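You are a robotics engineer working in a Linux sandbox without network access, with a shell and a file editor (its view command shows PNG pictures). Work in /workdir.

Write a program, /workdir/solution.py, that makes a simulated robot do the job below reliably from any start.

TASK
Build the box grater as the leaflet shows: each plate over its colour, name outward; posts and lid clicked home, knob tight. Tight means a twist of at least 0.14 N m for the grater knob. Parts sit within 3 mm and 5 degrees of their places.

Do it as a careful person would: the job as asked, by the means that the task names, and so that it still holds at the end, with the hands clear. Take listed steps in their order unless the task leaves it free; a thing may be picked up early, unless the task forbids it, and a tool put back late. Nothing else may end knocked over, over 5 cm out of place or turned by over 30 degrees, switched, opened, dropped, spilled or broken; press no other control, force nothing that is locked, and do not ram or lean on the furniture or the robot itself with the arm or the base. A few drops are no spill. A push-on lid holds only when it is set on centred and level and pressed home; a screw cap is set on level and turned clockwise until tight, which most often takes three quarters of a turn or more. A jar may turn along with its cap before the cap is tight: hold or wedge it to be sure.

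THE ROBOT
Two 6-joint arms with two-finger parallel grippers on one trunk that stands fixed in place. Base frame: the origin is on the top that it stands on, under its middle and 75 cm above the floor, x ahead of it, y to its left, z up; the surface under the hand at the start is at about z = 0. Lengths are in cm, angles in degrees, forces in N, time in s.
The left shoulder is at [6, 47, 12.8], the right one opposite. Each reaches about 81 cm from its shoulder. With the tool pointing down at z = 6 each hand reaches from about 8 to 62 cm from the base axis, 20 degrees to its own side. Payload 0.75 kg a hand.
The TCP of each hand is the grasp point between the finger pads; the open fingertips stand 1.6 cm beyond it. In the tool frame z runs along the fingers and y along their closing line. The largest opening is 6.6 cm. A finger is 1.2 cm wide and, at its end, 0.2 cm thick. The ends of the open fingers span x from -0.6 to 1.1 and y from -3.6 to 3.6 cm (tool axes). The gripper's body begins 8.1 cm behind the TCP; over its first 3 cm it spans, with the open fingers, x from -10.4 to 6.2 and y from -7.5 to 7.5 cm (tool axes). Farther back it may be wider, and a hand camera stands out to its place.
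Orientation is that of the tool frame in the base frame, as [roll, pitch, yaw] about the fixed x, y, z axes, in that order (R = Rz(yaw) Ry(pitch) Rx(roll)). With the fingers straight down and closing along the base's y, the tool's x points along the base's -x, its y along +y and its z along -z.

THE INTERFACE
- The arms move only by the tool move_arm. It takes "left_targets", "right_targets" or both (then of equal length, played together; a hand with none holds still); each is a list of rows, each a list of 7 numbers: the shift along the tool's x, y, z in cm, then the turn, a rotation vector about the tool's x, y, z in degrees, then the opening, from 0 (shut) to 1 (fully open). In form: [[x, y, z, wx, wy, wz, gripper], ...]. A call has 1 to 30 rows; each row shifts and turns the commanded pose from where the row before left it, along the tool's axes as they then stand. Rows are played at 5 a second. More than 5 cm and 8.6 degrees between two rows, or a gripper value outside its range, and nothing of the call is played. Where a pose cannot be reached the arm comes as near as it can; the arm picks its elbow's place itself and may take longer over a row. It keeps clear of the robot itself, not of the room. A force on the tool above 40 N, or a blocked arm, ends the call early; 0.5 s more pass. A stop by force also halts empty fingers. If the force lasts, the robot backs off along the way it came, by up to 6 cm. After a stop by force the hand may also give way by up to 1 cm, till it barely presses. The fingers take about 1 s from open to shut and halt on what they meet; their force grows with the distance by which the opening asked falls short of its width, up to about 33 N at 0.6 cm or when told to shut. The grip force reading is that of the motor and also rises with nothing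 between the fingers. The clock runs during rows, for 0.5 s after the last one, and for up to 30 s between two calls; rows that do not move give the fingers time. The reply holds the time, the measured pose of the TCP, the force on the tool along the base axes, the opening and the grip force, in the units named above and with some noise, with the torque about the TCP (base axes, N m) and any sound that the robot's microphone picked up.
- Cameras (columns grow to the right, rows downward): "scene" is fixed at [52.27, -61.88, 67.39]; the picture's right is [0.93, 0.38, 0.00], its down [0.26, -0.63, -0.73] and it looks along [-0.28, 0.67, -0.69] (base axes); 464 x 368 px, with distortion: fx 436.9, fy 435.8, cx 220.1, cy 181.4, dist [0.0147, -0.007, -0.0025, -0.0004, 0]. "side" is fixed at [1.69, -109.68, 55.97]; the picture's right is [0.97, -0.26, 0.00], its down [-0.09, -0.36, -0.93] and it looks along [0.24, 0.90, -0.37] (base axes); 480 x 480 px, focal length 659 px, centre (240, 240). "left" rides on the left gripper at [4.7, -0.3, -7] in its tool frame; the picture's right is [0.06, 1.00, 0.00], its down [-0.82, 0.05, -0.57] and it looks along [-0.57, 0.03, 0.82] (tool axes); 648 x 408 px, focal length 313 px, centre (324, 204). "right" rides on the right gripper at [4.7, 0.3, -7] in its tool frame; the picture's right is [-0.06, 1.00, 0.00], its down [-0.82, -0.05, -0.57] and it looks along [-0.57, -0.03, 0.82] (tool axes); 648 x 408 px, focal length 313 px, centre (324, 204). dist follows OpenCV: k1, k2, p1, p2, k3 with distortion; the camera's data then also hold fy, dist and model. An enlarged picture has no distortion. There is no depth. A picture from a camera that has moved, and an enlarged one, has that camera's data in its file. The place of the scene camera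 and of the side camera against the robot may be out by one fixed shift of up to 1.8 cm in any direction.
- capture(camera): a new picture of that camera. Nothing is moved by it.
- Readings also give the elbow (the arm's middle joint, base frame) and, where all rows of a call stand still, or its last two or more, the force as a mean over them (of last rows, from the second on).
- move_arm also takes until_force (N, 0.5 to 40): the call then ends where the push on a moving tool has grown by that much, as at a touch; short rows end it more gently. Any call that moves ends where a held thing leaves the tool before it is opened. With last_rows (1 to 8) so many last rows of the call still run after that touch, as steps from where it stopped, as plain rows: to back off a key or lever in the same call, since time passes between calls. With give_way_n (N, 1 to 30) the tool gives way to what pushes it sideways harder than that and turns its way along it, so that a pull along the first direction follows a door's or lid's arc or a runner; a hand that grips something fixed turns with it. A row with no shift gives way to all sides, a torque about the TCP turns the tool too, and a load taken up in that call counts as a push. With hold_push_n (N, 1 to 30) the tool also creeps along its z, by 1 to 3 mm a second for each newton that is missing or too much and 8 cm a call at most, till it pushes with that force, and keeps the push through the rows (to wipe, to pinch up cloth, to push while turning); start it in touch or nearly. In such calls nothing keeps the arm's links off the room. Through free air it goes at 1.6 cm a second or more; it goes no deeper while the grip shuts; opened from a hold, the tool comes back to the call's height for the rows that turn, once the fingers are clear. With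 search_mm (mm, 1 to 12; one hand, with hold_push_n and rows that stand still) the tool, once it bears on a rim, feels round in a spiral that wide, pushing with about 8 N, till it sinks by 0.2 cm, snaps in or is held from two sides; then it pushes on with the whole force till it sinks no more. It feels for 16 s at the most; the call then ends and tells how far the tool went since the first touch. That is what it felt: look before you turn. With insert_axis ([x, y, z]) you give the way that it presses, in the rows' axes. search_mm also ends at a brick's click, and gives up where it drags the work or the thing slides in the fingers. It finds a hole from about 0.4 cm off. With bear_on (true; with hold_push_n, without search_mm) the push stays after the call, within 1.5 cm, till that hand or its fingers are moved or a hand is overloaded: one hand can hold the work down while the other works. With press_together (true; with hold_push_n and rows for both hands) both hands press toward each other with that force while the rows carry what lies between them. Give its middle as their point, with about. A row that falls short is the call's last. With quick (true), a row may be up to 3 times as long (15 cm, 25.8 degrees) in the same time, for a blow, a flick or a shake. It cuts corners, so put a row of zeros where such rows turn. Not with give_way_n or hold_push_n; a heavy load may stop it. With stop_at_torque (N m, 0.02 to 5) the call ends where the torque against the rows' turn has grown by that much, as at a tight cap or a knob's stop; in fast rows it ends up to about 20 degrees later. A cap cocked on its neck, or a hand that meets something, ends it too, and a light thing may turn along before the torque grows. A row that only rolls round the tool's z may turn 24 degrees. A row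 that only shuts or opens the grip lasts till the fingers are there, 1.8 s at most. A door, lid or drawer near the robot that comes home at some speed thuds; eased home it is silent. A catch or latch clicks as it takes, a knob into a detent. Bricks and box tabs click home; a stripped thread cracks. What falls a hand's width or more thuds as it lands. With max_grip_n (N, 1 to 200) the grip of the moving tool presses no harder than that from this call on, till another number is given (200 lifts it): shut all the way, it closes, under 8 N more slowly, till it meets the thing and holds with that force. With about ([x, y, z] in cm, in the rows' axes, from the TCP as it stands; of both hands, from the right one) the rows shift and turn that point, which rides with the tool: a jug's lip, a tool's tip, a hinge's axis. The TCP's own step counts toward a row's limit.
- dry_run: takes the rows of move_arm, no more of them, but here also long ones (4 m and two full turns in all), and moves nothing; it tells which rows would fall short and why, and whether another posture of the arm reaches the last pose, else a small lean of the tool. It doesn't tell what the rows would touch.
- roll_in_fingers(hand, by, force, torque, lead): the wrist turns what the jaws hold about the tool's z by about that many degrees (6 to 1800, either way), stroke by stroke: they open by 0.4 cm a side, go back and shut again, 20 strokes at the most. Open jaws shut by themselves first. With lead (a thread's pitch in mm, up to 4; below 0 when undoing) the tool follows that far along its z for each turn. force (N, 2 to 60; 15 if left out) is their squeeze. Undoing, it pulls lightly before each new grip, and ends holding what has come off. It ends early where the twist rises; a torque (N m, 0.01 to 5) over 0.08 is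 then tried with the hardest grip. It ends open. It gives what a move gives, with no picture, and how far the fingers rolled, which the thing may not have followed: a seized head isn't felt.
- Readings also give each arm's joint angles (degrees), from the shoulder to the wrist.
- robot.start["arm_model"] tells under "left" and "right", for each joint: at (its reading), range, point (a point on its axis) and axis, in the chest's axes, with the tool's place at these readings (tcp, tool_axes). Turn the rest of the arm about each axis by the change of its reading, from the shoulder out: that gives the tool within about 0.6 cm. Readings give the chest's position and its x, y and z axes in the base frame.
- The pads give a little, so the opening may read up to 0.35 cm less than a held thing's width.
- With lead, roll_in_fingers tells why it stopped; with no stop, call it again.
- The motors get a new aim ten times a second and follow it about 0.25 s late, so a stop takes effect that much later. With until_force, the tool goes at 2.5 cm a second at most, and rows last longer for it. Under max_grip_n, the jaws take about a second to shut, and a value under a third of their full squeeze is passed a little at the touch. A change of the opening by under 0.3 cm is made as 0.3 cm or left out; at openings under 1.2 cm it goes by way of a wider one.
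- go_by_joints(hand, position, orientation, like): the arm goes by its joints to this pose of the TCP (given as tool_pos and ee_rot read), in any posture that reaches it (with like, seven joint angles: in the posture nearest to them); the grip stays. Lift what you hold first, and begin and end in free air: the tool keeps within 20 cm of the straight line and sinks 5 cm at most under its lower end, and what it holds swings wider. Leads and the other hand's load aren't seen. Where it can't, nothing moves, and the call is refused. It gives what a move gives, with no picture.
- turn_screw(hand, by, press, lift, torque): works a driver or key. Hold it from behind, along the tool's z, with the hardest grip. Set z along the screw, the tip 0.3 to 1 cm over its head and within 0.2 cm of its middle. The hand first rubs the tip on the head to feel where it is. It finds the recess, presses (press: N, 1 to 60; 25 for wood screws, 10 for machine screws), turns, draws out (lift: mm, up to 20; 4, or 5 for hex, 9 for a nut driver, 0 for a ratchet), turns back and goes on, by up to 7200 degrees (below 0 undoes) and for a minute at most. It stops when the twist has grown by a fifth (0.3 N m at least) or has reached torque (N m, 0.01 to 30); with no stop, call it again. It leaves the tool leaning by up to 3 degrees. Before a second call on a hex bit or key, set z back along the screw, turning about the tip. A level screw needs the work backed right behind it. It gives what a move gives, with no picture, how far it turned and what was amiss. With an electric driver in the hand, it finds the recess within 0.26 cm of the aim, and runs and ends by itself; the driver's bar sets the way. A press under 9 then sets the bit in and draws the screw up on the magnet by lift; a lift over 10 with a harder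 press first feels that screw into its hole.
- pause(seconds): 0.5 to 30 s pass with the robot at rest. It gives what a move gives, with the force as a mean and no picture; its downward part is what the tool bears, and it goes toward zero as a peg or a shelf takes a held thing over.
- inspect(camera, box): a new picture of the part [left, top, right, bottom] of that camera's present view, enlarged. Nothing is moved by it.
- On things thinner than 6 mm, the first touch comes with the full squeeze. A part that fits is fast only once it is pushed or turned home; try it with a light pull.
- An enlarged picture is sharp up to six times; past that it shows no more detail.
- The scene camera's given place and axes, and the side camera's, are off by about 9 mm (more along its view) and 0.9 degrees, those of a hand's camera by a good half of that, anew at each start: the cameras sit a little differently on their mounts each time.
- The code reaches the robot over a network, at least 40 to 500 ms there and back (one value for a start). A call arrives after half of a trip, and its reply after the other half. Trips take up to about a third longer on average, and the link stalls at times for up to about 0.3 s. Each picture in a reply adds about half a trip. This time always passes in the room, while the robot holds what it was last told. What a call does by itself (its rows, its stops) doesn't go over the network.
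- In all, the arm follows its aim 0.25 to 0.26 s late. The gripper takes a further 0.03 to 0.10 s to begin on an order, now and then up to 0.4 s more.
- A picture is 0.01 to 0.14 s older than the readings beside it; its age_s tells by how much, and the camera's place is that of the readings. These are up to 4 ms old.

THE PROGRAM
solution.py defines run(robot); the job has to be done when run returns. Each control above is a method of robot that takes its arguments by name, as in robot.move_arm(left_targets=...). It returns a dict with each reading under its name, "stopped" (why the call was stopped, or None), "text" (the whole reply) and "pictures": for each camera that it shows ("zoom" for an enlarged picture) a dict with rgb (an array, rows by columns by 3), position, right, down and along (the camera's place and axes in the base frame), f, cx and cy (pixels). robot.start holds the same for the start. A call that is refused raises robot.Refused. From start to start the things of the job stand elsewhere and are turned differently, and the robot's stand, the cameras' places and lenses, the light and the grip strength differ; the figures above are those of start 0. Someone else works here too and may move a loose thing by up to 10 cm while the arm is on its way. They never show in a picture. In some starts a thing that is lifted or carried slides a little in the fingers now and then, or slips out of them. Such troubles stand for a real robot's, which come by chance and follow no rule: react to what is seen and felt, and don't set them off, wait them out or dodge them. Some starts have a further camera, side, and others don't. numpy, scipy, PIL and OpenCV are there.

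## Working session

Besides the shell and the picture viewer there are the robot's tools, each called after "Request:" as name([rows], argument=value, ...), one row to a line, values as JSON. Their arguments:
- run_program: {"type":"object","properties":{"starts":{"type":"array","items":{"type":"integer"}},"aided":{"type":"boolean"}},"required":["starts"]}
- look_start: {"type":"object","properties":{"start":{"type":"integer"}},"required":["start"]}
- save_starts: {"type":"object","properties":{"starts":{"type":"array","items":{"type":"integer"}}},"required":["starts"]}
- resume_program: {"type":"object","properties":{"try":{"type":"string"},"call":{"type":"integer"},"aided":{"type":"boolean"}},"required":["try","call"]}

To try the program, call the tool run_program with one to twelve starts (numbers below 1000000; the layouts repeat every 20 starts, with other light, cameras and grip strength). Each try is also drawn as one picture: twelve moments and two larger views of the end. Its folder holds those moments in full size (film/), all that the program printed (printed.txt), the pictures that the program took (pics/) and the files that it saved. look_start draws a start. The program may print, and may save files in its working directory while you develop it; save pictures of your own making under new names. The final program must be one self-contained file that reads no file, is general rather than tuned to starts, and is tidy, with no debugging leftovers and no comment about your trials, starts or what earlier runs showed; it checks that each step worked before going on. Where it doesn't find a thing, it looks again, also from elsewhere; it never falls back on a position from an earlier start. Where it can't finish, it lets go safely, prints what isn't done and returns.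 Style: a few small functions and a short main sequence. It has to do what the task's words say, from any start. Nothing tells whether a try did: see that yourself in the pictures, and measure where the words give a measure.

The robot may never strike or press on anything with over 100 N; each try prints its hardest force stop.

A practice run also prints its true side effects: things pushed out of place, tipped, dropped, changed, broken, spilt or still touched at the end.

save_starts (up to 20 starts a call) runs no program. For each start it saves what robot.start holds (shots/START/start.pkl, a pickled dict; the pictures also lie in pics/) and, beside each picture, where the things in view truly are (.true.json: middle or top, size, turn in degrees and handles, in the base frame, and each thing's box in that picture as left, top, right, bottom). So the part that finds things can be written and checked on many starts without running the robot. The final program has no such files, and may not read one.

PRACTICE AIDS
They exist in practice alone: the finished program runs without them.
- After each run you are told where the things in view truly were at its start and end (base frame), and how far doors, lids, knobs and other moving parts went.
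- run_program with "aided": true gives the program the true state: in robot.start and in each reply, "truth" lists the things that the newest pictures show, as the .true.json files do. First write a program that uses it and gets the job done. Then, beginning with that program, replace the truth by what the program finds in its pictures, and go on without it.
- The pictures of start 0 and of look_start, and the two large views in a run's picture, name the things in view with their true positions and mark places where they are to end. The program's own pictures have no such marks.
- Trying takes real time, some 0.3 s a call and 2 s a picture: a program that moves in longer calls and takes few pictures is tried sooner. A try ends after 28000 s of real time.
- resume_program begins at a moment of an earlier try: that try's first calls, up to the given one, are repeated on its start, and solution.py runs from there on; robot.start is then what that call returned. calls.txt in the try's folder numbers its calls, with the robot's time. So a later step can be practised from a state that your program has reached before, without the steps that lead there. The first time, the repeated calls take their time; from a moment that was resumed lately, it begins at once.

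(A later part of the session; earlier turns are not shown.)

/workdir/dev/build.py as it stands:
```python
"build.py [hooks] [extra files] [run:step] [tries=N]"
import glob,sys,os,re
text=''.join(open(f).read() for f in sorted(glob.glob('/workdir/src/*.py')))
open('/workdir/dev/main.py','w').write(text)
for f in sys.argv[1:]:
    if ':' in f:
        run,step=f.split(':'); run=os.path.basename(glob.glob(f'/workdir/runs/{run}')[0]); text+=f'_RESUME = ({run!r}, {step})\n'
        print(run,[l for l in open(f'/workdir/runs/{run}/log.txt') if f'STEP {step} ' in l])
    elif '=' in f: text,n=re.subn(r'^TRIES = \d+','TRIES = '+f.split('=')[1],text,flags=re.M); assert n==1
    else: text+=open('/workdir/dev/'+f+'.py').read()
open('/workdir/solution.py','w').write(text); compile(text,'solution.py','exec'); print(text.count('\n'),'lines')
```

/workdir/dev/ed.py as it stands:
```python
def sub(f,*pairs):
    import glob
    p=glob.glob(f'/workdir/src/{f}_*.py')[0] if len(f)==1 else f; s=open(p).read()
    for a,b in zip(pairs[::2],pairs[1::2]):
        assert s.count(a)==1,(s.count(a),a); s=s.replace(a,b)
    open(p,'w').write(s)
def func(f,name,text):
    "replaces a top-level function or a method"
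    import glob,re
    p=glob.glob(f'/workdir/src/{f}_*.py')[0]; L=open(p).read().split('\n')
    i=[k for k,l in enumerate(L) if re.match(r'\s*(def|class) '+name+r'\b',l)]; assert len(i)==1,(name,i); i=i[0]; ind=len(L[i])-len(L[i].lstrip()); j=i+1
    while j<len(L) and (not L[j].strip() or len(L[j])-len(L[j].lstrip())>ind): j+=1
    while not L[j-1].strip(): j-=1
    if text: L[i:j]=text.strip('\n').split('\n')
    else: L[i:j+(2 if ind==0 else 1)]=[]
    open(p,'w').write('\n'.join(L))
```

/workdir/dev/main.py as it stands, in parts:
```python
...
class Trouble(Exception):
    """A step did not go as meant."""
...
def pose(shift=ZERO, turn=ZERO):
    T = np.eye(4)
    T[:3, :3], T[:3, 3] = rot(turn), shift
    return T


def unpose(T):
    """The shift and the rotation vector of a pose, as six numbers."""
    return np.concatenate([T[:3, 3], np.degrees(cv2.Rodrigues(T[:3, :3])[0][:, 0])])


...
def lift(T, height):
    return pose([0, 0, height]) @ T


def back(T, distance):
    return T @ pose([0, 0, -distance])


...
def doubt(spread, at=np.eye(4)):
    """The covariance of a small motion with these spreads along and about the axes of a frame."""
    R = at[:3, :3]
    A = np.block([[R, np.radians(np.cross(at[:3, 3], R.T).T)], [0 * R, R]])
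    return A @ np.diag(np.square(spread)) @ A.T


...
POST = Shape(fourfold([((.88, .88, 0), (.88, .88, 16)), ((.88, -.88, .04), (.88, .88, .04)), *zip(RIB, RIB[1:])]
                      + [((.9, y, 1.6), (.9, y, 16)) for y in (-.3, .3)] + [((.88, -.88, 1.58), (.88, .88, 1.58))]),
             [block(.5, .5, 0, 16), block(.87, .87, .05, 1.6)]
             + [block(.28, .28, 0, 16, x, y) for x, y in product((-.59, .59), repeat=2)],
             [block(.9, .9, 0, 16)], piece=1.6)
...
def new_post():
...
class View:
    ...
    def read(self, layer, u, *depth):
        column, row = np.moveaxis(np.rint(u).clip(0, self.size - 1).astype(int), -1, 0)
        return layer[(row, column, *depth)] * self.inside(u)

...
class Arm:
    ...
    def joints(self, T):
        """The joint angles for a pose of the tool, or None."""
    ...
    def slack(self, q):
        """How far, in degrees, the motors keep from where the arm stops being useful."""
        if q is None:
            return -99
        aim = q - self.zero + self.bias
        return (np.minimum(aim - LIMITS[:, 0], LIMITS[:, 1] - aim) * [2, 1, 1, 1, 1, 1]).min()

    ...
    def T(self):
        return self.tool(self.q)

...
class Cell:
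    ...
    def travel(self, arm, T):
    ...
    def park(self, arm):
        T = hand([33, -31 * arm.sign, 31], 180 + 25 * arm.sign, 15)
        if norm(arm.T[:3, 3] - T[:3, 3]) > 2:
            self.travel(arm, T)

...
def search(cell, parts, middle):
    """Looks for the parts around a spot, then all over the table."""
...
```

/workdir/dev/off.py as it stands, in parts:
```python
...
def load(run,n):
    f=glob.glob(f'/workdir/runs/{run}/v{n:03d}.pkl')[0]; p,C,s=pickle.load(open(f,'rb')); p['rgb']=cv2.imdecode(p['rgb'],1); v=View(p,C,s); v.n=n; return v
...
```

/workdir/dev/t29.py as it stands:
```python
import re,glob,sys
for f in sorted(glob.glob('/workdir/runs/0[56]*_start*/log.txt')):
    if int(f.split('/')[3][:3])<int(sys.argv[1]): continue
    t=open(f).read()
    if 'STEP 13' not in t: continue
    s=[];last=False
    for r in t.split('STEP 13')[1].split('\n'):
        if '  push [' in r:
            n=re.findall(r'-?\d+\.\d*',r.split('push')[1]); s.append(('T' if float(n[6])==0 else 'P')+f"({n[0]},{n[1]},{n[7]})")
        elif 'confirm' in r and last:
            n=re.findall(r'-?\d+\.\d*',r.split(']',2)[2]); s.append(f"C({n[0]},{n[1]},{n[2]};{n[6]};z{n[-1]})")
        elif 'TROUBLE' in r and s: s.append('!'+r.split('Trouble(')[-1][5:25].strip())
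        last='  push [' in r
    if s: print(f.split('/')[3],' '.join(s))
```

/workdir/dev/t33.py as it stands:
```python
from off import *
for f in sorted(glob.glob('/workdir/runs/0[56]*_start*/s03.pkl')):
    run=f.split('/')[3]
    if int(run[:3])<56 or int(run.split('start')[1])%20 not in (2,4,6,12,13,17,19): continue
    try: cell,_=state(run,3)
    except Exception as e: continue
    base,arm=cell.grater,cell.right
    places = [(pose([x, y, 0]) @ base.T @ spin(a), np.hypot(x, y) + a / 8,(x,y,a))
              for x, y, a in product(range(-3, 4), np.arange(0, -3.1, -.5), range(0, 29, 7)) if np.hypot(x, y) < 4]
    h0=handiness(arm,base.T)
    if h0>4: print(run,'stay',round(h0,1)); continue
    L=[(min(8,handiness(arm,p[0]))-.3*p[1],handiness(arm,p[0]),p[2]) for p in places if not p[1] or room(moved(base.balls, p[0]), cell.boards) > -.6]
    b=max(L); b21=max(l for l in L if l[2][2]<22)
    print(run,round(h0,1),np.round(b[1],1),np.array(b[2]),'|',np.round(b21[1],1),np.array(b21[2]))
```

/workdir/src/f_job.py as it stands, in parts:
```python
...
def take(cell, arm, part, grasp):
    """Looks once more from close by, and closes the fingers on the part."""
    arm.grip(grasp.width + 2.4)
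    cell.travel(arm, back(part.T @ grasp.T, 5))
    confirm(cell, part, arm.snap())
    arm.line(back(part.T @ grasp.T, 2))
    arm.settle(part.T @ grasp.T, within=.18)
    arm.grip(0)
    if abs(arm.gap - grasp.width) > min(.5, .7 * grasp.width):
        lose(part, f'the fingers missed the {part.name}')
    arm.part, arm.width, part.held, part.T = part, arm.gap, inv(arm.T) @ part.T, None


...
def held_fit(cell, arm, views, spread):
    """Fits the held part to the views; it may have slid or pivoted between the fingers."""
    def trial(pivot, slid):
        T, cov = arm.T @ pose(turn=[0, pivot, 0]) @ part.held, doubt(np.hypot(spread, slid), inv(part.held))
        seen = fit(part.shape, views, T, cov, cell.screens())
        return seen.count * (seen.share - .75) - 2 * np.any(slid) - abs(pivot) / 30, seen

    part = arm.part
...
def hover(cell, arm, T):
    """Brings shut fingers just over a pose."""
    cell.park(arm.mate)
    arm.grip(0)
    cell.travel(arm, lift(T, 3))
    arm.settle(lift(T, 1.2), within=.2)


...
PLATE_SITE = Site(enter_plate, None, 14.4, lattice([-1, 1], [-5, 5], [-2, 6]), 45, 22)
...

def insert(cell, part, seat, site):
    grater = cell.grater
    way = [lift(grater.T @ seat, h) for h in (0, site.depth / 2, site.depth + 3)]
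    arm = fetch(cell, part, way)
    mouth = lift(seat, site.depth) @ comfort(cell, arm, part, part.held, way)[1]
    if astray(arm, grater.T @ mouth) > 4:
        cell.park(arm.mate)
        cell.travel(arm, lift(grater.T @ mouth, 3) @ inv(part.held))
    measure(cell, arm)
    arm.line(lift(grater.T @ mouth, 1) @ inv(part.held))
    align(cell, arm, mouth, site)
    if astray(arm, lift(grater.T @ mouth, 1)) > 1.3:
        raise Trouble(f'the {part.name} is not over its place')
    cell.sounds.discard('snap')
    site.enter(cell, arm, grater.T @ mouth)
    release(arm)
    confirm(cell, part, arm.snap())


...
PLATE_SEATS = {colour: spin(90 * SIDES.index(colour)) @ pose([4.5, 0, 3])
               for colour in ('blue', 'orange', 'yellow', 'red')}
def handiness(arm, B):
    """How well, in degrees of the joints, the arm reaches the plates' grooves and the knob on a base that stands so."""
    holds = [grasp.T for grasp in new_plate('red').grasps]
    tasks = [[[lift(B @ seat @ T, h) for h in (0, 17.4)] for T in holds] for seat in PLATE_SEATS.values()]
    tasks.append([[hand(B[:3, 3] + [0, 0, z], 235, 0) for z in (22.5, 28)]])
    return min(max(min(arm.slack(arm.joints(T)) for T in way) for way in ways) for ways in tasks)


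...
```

View /workdir/dev/m1.png

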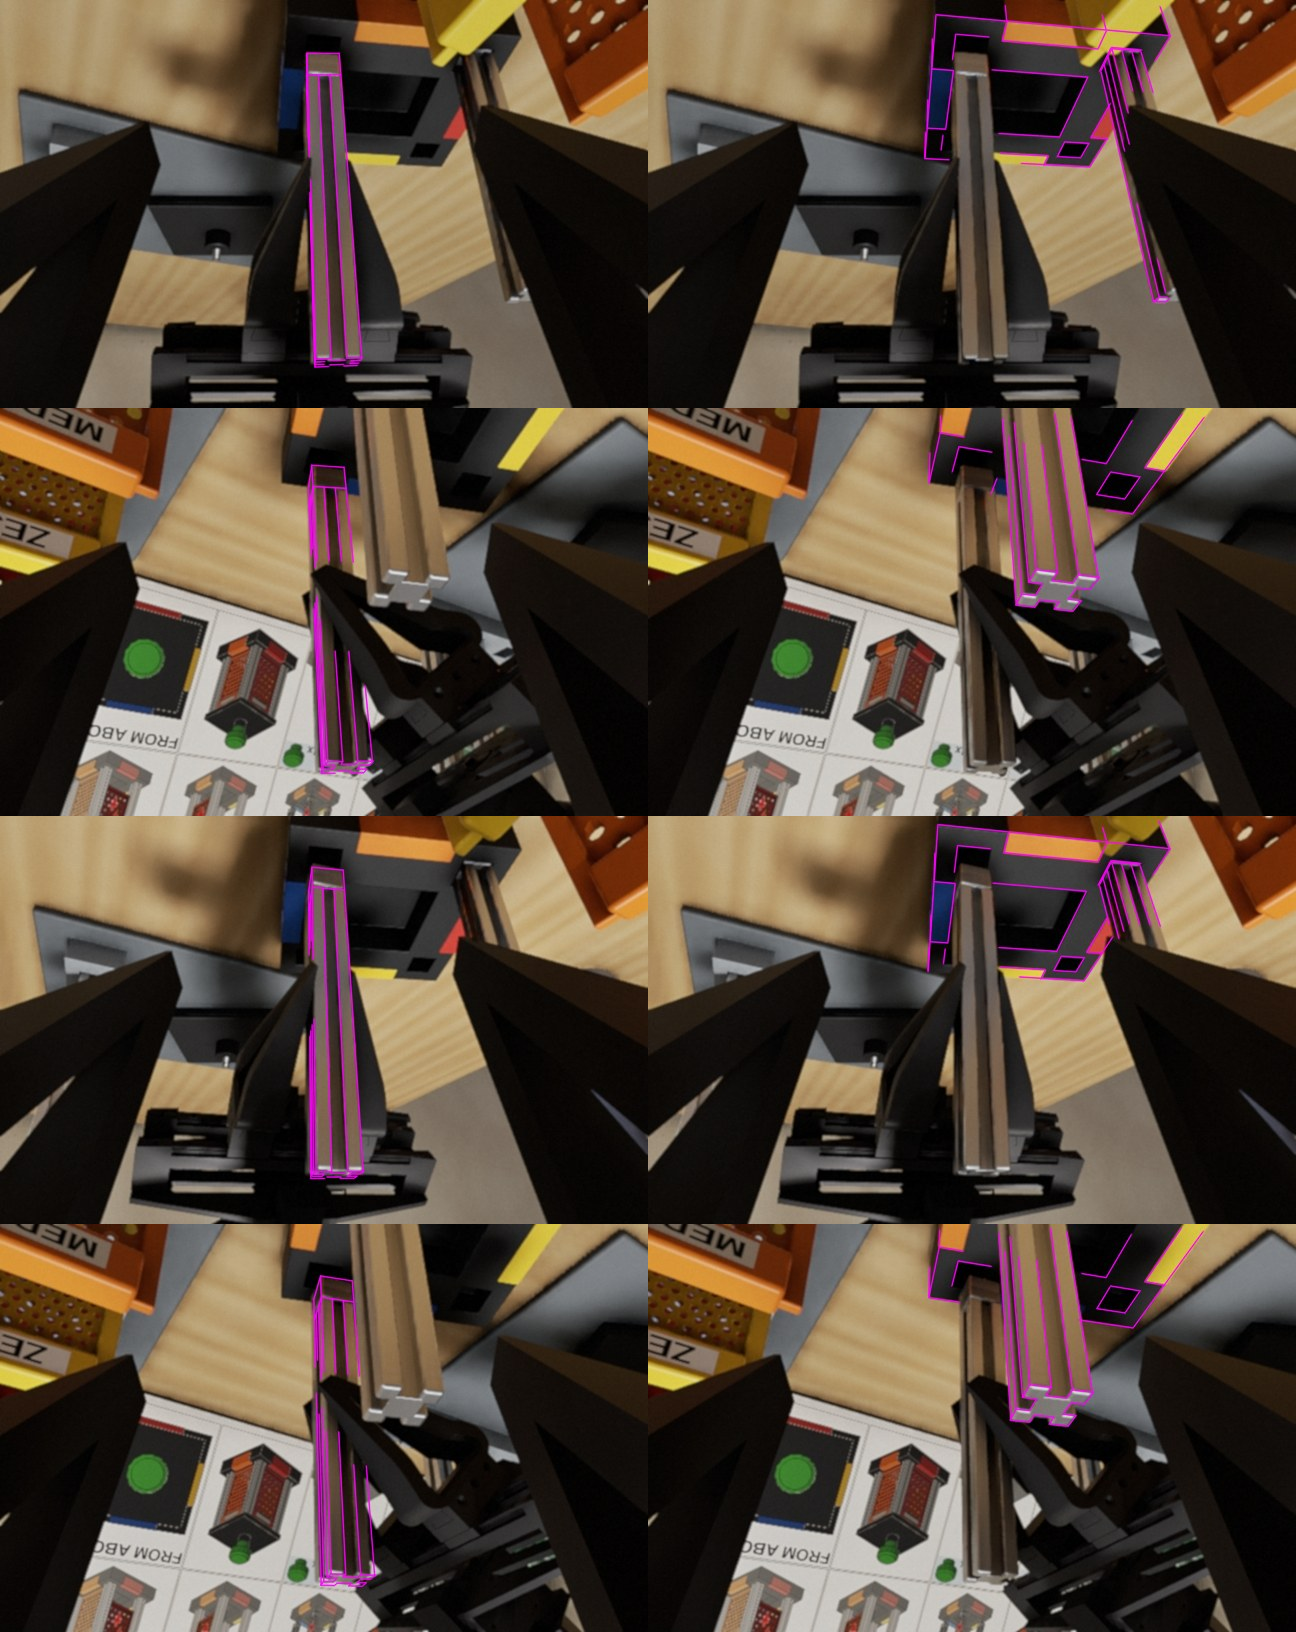

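```bash
cd /workdir/dev && cat > t35.py <<'EOF'
import re,glob,numpy as np
np.set_printoptions(precision=2, suppress=True, linewidth=200)
D={}
for f in sorted(glob.glob('/workdir/runs/06[34]_start*/log.txt')):
    if '179' in f: continue
    L=open(f).read().split('\n'); last=None
    for i,l in enumerate(L):
        m=re.search(r'fit (align|measure) (\w+) \[(.*?)\]',l)
        if m: last=m.groups()
        if '  held [' in l:
            x=np.array(l.split('held [')[1].rstrip(']').split(),float)
            nxt=next((k for k in L[i+1:i+12] if 'TROUBLE' in k or 'confirm' in k or 'held [' in k),'')
            D.setdefault(last[:2],[]).append((x,f.split('/')[3],last[2],nxt.split('Trouble(')[1][:36] if 'TROUBLE' in nxt else ''))
for k,v in D.items():
    X=np.array([a[0] for a in v]); o=np.hypot(X[:,3],X[:,5])
    print(k,len(v),'median abs',np.median(abs(X),0),'out-of-plane pct 50/80/95',np.percentile(o,[50,80,95]))
    for a,b in zip(v,o):
        if b>3 or a[3]: print('     ',*a[1:3],a[0],a[3])
EOF
python3 t35.py
```

```text
('measure', 'post') 97 median abs [0.09 0.08 0.06 0.18 0.43 0.14] out-of-plane pct 50/80/95 [0.25 0.55 1.05]
('align', 'post') 97 median abs [0.09 0.05 0.1  0.44 0.91 0.33] out-of-plane pct 50/80/95 [0.68 1.26 2.27]
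      063_start164 33, 34 [-0.19  0.   -0.19 -4.44  0.26 -5.91] 'the post is not over its place')
      063_start164 36, 37 [ 0.07  0.04  0.08  3.83 -0.4   4.63] 
      064_start141 32, 33 [ 1.09  0.13  0.85 -1.05 -4.08 -1.36] 'the post is not over its place')
      064_start141 35, 36 [ 0.04  0.   -0.02  0.46 -0.28  0.31] 'the post does not go in')
      064_start149 36, 37 [ 0.09 -0.08 -0.19  0.2  -0.02  0.06] 'the post does not go in')
      064_start177 43, 44 [-0.22 -0.09  0.68  1.27  8.42 -2.72] 'the post is not over its place')
('measure', 'plate') 113 median abs [0.1  0.1  0.08 0.23 0.72 0.14] out-of-plane pct 50/80/95 [0.32 0.55 0.91]
('align', 'plate') 93 median abs [0.11 0.15 0.06 0.5  1.11 0.22] out-of-plane pct 50/80/95 [0.58 1.04 1.52]
      063_start157 59, 60 [-0.31 -0.16  0.71  0.61  1.76 -0.22] 'the plate sticks')
      064_start143 56, 57 [-0.01 -0.16  0.35  1.41 13.35 -0.36] 'the yellow plate is not over its pl
      064_start147 51, 52 [ 0.06 -0.08 -1.8   1.1  -1.8  -0.11] 'the orange plate is not over its pl
('measure', 'lid') 23 median abs [0.05 0.07 0.08 0.15 1.12 0.14] out-of-plane pct 50/80/95 [0.21 0.59 0.81]
('align', 'lid') 23 median abs [0.1  0.07 0.1  0.59 0.49 0.28] out-of-plane pct 50/80/95 [0.76 2.05 3.9 ]
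      063_start192 68, 69 [ 0.21 -0.09  0.38 -3.11  0.25 -3.28] 'the lid is not over its place')
      063_start195 66, 67 [-0.    0.05 -0.   -3.48  0.41 -1.26] 
      064_start182 74, 75 [-0.18 -0.07  0.16  3.19  0.48  2.29] 
('measure', 'knob') 30 median abs [0.07 0.1  0.05 0.14 0.28 0.14] out-of-plane pct 50/80/95 [0.19 0.35 0.46]
('align', 'knob') 26 median abs [0.22 0.17 0.15 0.21 0.56 0.2 ] out-of-plane pct 50/80/95 [0.29 0.52 0.95]
      063_start178 76, 77 [-0.6   0.24  0.49  0.57  0.09 -0.44] 'the knob does not go in')
      063_start200 71, 72 [-0.57  0.25  0.17  0.26  2.12 -0.25] 'the knob does not go in')
      064_start143 74, 75 [-0.48  0.01 -0.02  0.01 -0.55 -0.01] 'the knob does not go in')
```

```bash
cd /workdir && for a in "141 5 6" "149 5 6" "177 7 8"; do set -- $a; echo == $1; awk "/STEP $2 /,/STEP $3 /" runs/064_start$1/log.txt | grep -v watch | awk '/fit (measure)/{c++; if(c>1) next} !/fit (measure)/{c=0} {print}' | cut -c1-125 | awk '/fit align/{a++; if(a>2) next} !/fit align/{a=0} {print}' | head -20; done; python3 dev/t29.py 64 | cut -c1-220
```

```text
== 141
[80 175s] STEP 5 install post
[80 175s]  take post left z [-0.   -0.82 -0.57] x [ 0.    0.57 -0.82]
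[83 182s]   fit confirm post [30] [ 0.01 -0.02  0.21  1.04 -0.03 -1.36] 0.98 51 at [43.22 11.91  1.01]
[87 188s]   gap 1.68 grip 33.2
[90 197s]   fit measure post [31] [ 0.12  0.34  0.07 -1.11  0.13 -0.05] 0.91 22 at [ 35.59 -16.24   6.  ]
[90 197s]   held [ 0.2   0.13 -0.41  0.13 -1.11 -0.08]
[95 209s]   fit align post [32, 33] [ 0.08 -0.38 -0.61 -4.1   0.41  1.18] 0.84 151 at [ 35.74 -16.87   3.83]
[95 209s]   fit align post [32, 33] [ 0.07 -0.43 -1.4  -4.07  0.47  1.68] 0.97 161 at [ 35.73 -16.92   3.04]
[95 209s]   held [ 1.09  0.13  0.85 -1.05 -4.08 -1.36]
[96 213s] TROUBLE install post Trouble('the post is not over its place')
[98 214s]   fit measure post [34] [-0.06  0.11  0.04  0.37 -0.1   0.07] 0.96 26 at [ 35.55 -16.8    4.95]
[98 214s]   held [ 0.01 -0.07 -0.07 -0.11  0.37  0.03]
[103 225s]   fit align post [35, 36] [ 0.    0.01 -0.04 -0.26  0.06 -0.32] 0.95 160 at [ 35.51 -16.91   3.97]
[103 225s]   fit align post [35, 36] [ 0.    0.   -0.02 -0.28  0.06 -0.55] 0.98 159 at [ 35.51 -16.92   3.99]
[103 225s]   held [ 0.04  0.   -0.02  0.46 -0.28  0.31]
[108 238s]   guide -3.0 [ 0.07 -0.15  1.03]
[108 238s] TROUBLE install post Trouble('the post does not go in')
[110 240s]   fit measure post [37] [-0.01  0.08  0.01  0.87  0.06  0.  ] 1.0 23 at [ 35.47 -16.62   4.94]
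[110 240s]   held [-0.02 -0.    0.02  0.05  0.87 -0.06]
[115 250s]   fit align post [38, 39] [-0.04 -0.03 -0.01 -0.22  0.21 -0.52] 0.96 158 at [ 35.57 -16.7    4.24]
== 149
[76 196s] STEP 5 install post
[76 196s]  take post left z [-0.03 -0.64 -0.77] x [ 0.04  0.76 -0.64]
[79 205s]   fit confirm post [29] [-0.04  0.08  0.08 -0.16  0.12 -0.4 ] 1.0 32 at [35.54 12.01  0.88]
[83 213s]   gap 1.73 grip 23.1
[86 222s]   fit measure post [30] [ 0.03 -0.11  0.    0.15 -0.18  0.  ] 1.0 20 at [ 30.09 -16.11   5.89]
[86 222s]   held [-0.1   0.01  0.08 -0.14  0.15  0.11]
[91 234s]   fit align post [31, 32] [ 0.04  0.16  0.03 -0.25 -0.33 -0.03] 0.95 164 at [ 30.12 -15.88   3.61]
[91 234s]   fit align post [31, 32] [ 0.04  0.16  0.03 -0.25 -0.33 -0.05] 0.95 164 at [ 30.12 -15.88   3.61]
[91 234s]   held [ 0.13 -0.01 -0.15 -0.23 -0.25  0.23]
[94 246s]   guide -3.0 [-0.09  0.2  -0.18]
[95 248s]   guide -10.0 [-0.06 -0.05  0.25]
[96 250s]    ! ['heard: snap']
[96 250s]   guide -16.0 [-0.1   0.04  0.13]
[100 256s]   fit confirm post [33] [ 0.    0.02  0.01 -0.33 -0.2  -0.39] 1.0 34 at [ 29.89 -16.06   1.44]
[100 256s] STEP 6 install post
== 177
[141 374s] STEP 7 install post
[141 374s]  take post left z [-0.01 -0.82 -0.57] x [ 0.01  0.57 -0.82]
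[144 382s]   fit confirm post [41] [ 0.11  0.19 -0.01  1.38 -0.16  0.2 ] 0.98 53 at [38.76 12.25  0.79]
[147 389s]   gap 1.72 grip 32.9
[150 395s]   fit measure post [42] [ 0.08  0.16  0.21 -2.62  0.11 -0.39] 0.83 35 at [30.04  2.35  6.21]
[150 395s]   held [ 0.26  0.01 -0.75  0.39 -9.35  1.71]
[155 410s]   fit align post [43, 44] [-0.28 -0.19  0.25  4.93  2.43  0.05] 0.73 135 at [29.67  2.42  4.29]
[155 410s]   fit align post [43, 44] [-0.38  0.11 -0.14  8.34  3.09  0.79] 0.93 134 at [29.92  2.62  3.9 ]
[155 410s]   held [-0.22 -0.09  0.68  1.27  8.42 -2.72]
[156 416s] TROUBLE install post Trouble('the post is not over its place')
[158 419s]   fit measure post [45] [ 0.3   0.16 -0.01  1.   -0.04  0.22] 1.0 38 at [30.26  2.42  5.96]
[158 419s]   held [ 0.05  0.29 -0.03 -0.18  1.01 -0.07]
[163 433s]   fit align post [46, 47] [-0.29 -0.22 -0.11 -1.15 -0.06  0.62] 0.96 140 at [29.58  2.77  4.04]
[163 433s]   fit align post [46, 47] [-0.29 -0.22 -0.11 -1.15 -0.05  0.84] 0.96 140 at [29.58  2.77  4.04]
[163 433s]   held [ 0.02 -0.29  0.14 -0.56 -1.14 -0.33]
[166 446s]   guide -3.0 [-0.23  0.18 -0.31]
[167 448s]   guide -10.0 [-0.21  0.14  0.16]
[168 450s]    ! ['heard: snap']
[168 450s]   guide -16.0 [-0.19  0.2   0.06]
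[172 455s]   fit confirm post [48] [ 0.29  0.37  0.04  2.02 -0.51  0.84] 1.0 57 at [30.   2.6  1.4]
064_start141 T(0.02,-0.02,20.51) P(0.03,-0.04,20.51) C(-0.26,0.11,0.08;1.0;z20.59)
064_start143 T(0.18,-0.26,20.86) T(0.17,-0.19,20.86) T(0.22,-0.17,20.87) !knob does not go in' T(-0.03,-0.09,20.56) P(-0.03,-0.07,20.55) C(0.19,0.23,-0.08;0.96;z20.47)
064_start145 T(0.05,0.06,20.56) P(0.04,0.07,20.57) C(0.09,-0.35,-0.04;0.98;z20.53)
064_start147 T(-0.08,0.14,20.6) P(-0.1,0.14,20.59) C(0.27,-0.16,-0.03;0.98;z20.56)
064_start148 T(0.11,-0.01,20.84) T(0.01,-0.07,20.5) P(0.03,-0.06,20.49) C(-0.13,0.04,0.05;1.0;z20.54)
064_start149 T(-0.02,-0.05,20.63) P(-0.03,-0.07,20.61) C(-0.16,0.32,-0.04;0.98;z20.57)
064_start150 T(0.01,-0.01,20.58) P(0.01,-0.01,20.59) C(0.05,0.22,0.03;1.0;z20.61)
064_start151 T(-0.03,-0.03,20.62) P(-0.06,-0.05,20.62) C(0.02,0.17,-0.08;0.98;z20.54)
064_start177 T(-0.01,0.08,20.59) P(-0.03,0.13,20.59) C(-0.3,-0.28,-0.06;0.98;z20.52)
064_start182 T(0.09,-0.06,20.55) P(0.03,-0.02,20.54) C(-0.07,0.21,-0.03;1.0;z20.51)
```

```bash
cd /workdir/dev && cat > e67.py <<'EOF'
from ed import *
sub('f', """        T, cov = arm.T @ pose(turn=[0, pivot, 0]) @ part.held, doubt(np.hypot(spread, slid), inv(part.held))
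""", """        T, cov = arm.T @ pose(turn=[0, pivot, 0]) @ part.held, doubt(np.hypot(spread, slid), inv(part.held))
        if part.shape is POST:      # its roll hardly shows, but the flat fingers keep it square
            cov[5], cov[:, 5], cov[5, 5] = 0, 0, 1e-4
""", """part, arm.gap, inv(arm.T) @ part.T, None""", """part, arm.gap, inv(grasp.T), None""",
"""def insert(cell, part, seat, site):
    grater = cell.grater
    way = [lift(grater.T @ seat, h) for h in (0, site.depth / 2, site.depth + 3)]
""", """def way_in(T, site):
    return [lift(T, h) for h in (0, site.depth / 2, site.depth + 1.4)]


def carry(cell, arm, T):
    \"\"\"Carries the held part to a pose; at the end of the arm's reach it stops a little short.\"\"\"
    inward = np.r_[arm.shoulder[:2] - T[:2, 3], 0] / 50
    goals = [pose(k * inward) @ T @ inv(arm.part.held) for k in range(4)]
    cell.park(arm.mate)
    cell.travel(arm, max(goals, key=lambda P: min(3, arm.slack(arm.joints(P)))))


def insert(cell, part, seat, site):
    grater, way = cell.grater, way_in(cell.grater.T @ seat, site)
""", """        cell.park(arm.mate)
        cell.travel(arm, lift(grater.T @ mouth, 3) @ inv(part.held))
""", """        carry(cell, arm, lift(grater.T @ mouth, 3))
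""", """    tasks = [[[lift(B @ seat @ T, h) for h in (0, 17.4)] for T in holds] for seat in PLATE_SEATS.values()]
""", """    tasks = [[[back(B @ seat @ T, 2), *way_in(B @ seat @ T, PLATE_SITE)] for T in holds]
             for seat in PLATE_SEATS.values()]
""")
EOF
python3 e67.py; python3 build.py hooks; sed -i 's/range(0, 29, 7)/range(0, 22, 7)/; s/<56/<63/; s/0\[56\]\*/06*/' t33.py; sed -i 's/    b=max(L); b21.*/    b=max(L); B=pose([*b[2][:2],0])@base.T@spin(b[2][2]); worst=min(handiness(arm,pose([x,y,0])@B@spin(a)) for x,y,a in product((-.4,.4),(0,.7),(-3,3)))/; s/,.|.,np.round(b21.*/,"worst",round(worst,1))/' t33.py; time python3 t33.py
cat > t36.py <<'EOF'
from off import *
import re
out=[]
for f in sorted(glob.glob('/workdir/runs/06[34]_start*/h*.pkl')):
    vs,AT,held,spread,screens,name=pickle.load(open(f,'rb'))
    if name!='post' or len(vs)<2: continue
    run=f.split('/')[3]; views=[]
    for n,C in vs:
        v=load(run,n); v.C=C; views.append(v)
    L=open(f'/workdir/runs/{run}/log.txt').read(); i=L.index(f'fit align post [{vs[0][0]}, '); x=np.array(L[i:].split('held [')[1].split(']')[0].split(),float)
    old=AT@pose(x[:3],x[3:])@held
    part=new_post(); part.held=held; arm=types.SimpleNamespace(T=AT,part=part); cell=types.SimpleNamespace(screens=lambda:screens)
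    held_fit(cell,arm,views,spread); d=unpose(inv(old)@AT@part.held); out.append(d)
    if norm(d[:3])>.08 or abs(d[5])>2: print(run,vs[0][0],d)
print(len(out),np.percentile(np.abs(out),[50,90],0))
EOF
python3 t36.py
```

```text
1622 lines
063_start153 -99 4.0 [ 1. -3. 21.] worst -4.2
063_start157 -99 3.5 [ 0.  -1.5 21. ] worst -3.7
063_start159 -99 5.0 [-3.  -2.5  7. ] worst -0.1
063_start162 stay 4.4
063_start164 3.6 8.3 [ 0. -1.  0.] worst 3.1
063_start192 1.9 10.4 [ 0. -1.  0.] worst 2.2
063_start206 -99 8.3 [-2.  -1.5  0. ] worst 5.7
064_start173 -99 3.5 [ 1.  -2.5 21. ] worst -99
064_start177 -99 3.8 [ 0.  -1.5 21. ] worst -1.3
064_start179 -99 5.2 [-3.  -2.5  7. ] worst 0.1
064_start182 stay 5.4
063_start164 33 [ 0.16 -0.01 -0.01  0.14 -0.25 -7.38]
063_start164 36 [-0.1  -0.01  0.01 -0.04  0.08  6.01]
063_start195 36 [ 0.03 -0.    0.   -0.02  0.01 -2.58]
063_start195 41 [ 0.02 -0.    0.    0.06 -0.01 -2.12]
064_start148 41 [ 0.02  0.01 -0.    0.08 -0.03 -2.23]
064_start150 41 [ 0.03  0.   -0.   -0.03 -0.07 -2.11]
064_start173 33 [ 0.    0.   -0.09  0.03 -0.05  0.32]
064_start179 36 [ 0.09  0.03 -0.07  0.74  0.16 -5.68]
064_start179 39 [ 0.06 -0.1   0.01 -0.21  0.26 -6.17]
064_start179 42 [ 0.1  -0.03 -0.04 -0.64  0.05 -5.74]
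064_start179 48 [-0.02  0.01 -0.14  0.35  0.15 -0.11]
064_start179 51 [ 0.11 -0.09 -0.01 -0.16  0.05 -7.49]
064_start179 54 [ 0.1   0.01 -0.05 -0.03 -0.04 -5.79]
064_start179 60 [-0.09  0.07  0.    0.14  0.02  5.37]
108 [[0.01 0.   0.   0.02 0.01 0.58]
 [0.02 0.01 0.01 0.09 0.06 2.11]]
real	0m26.288s
user	0m26.396s
sys	0m0.040s
```

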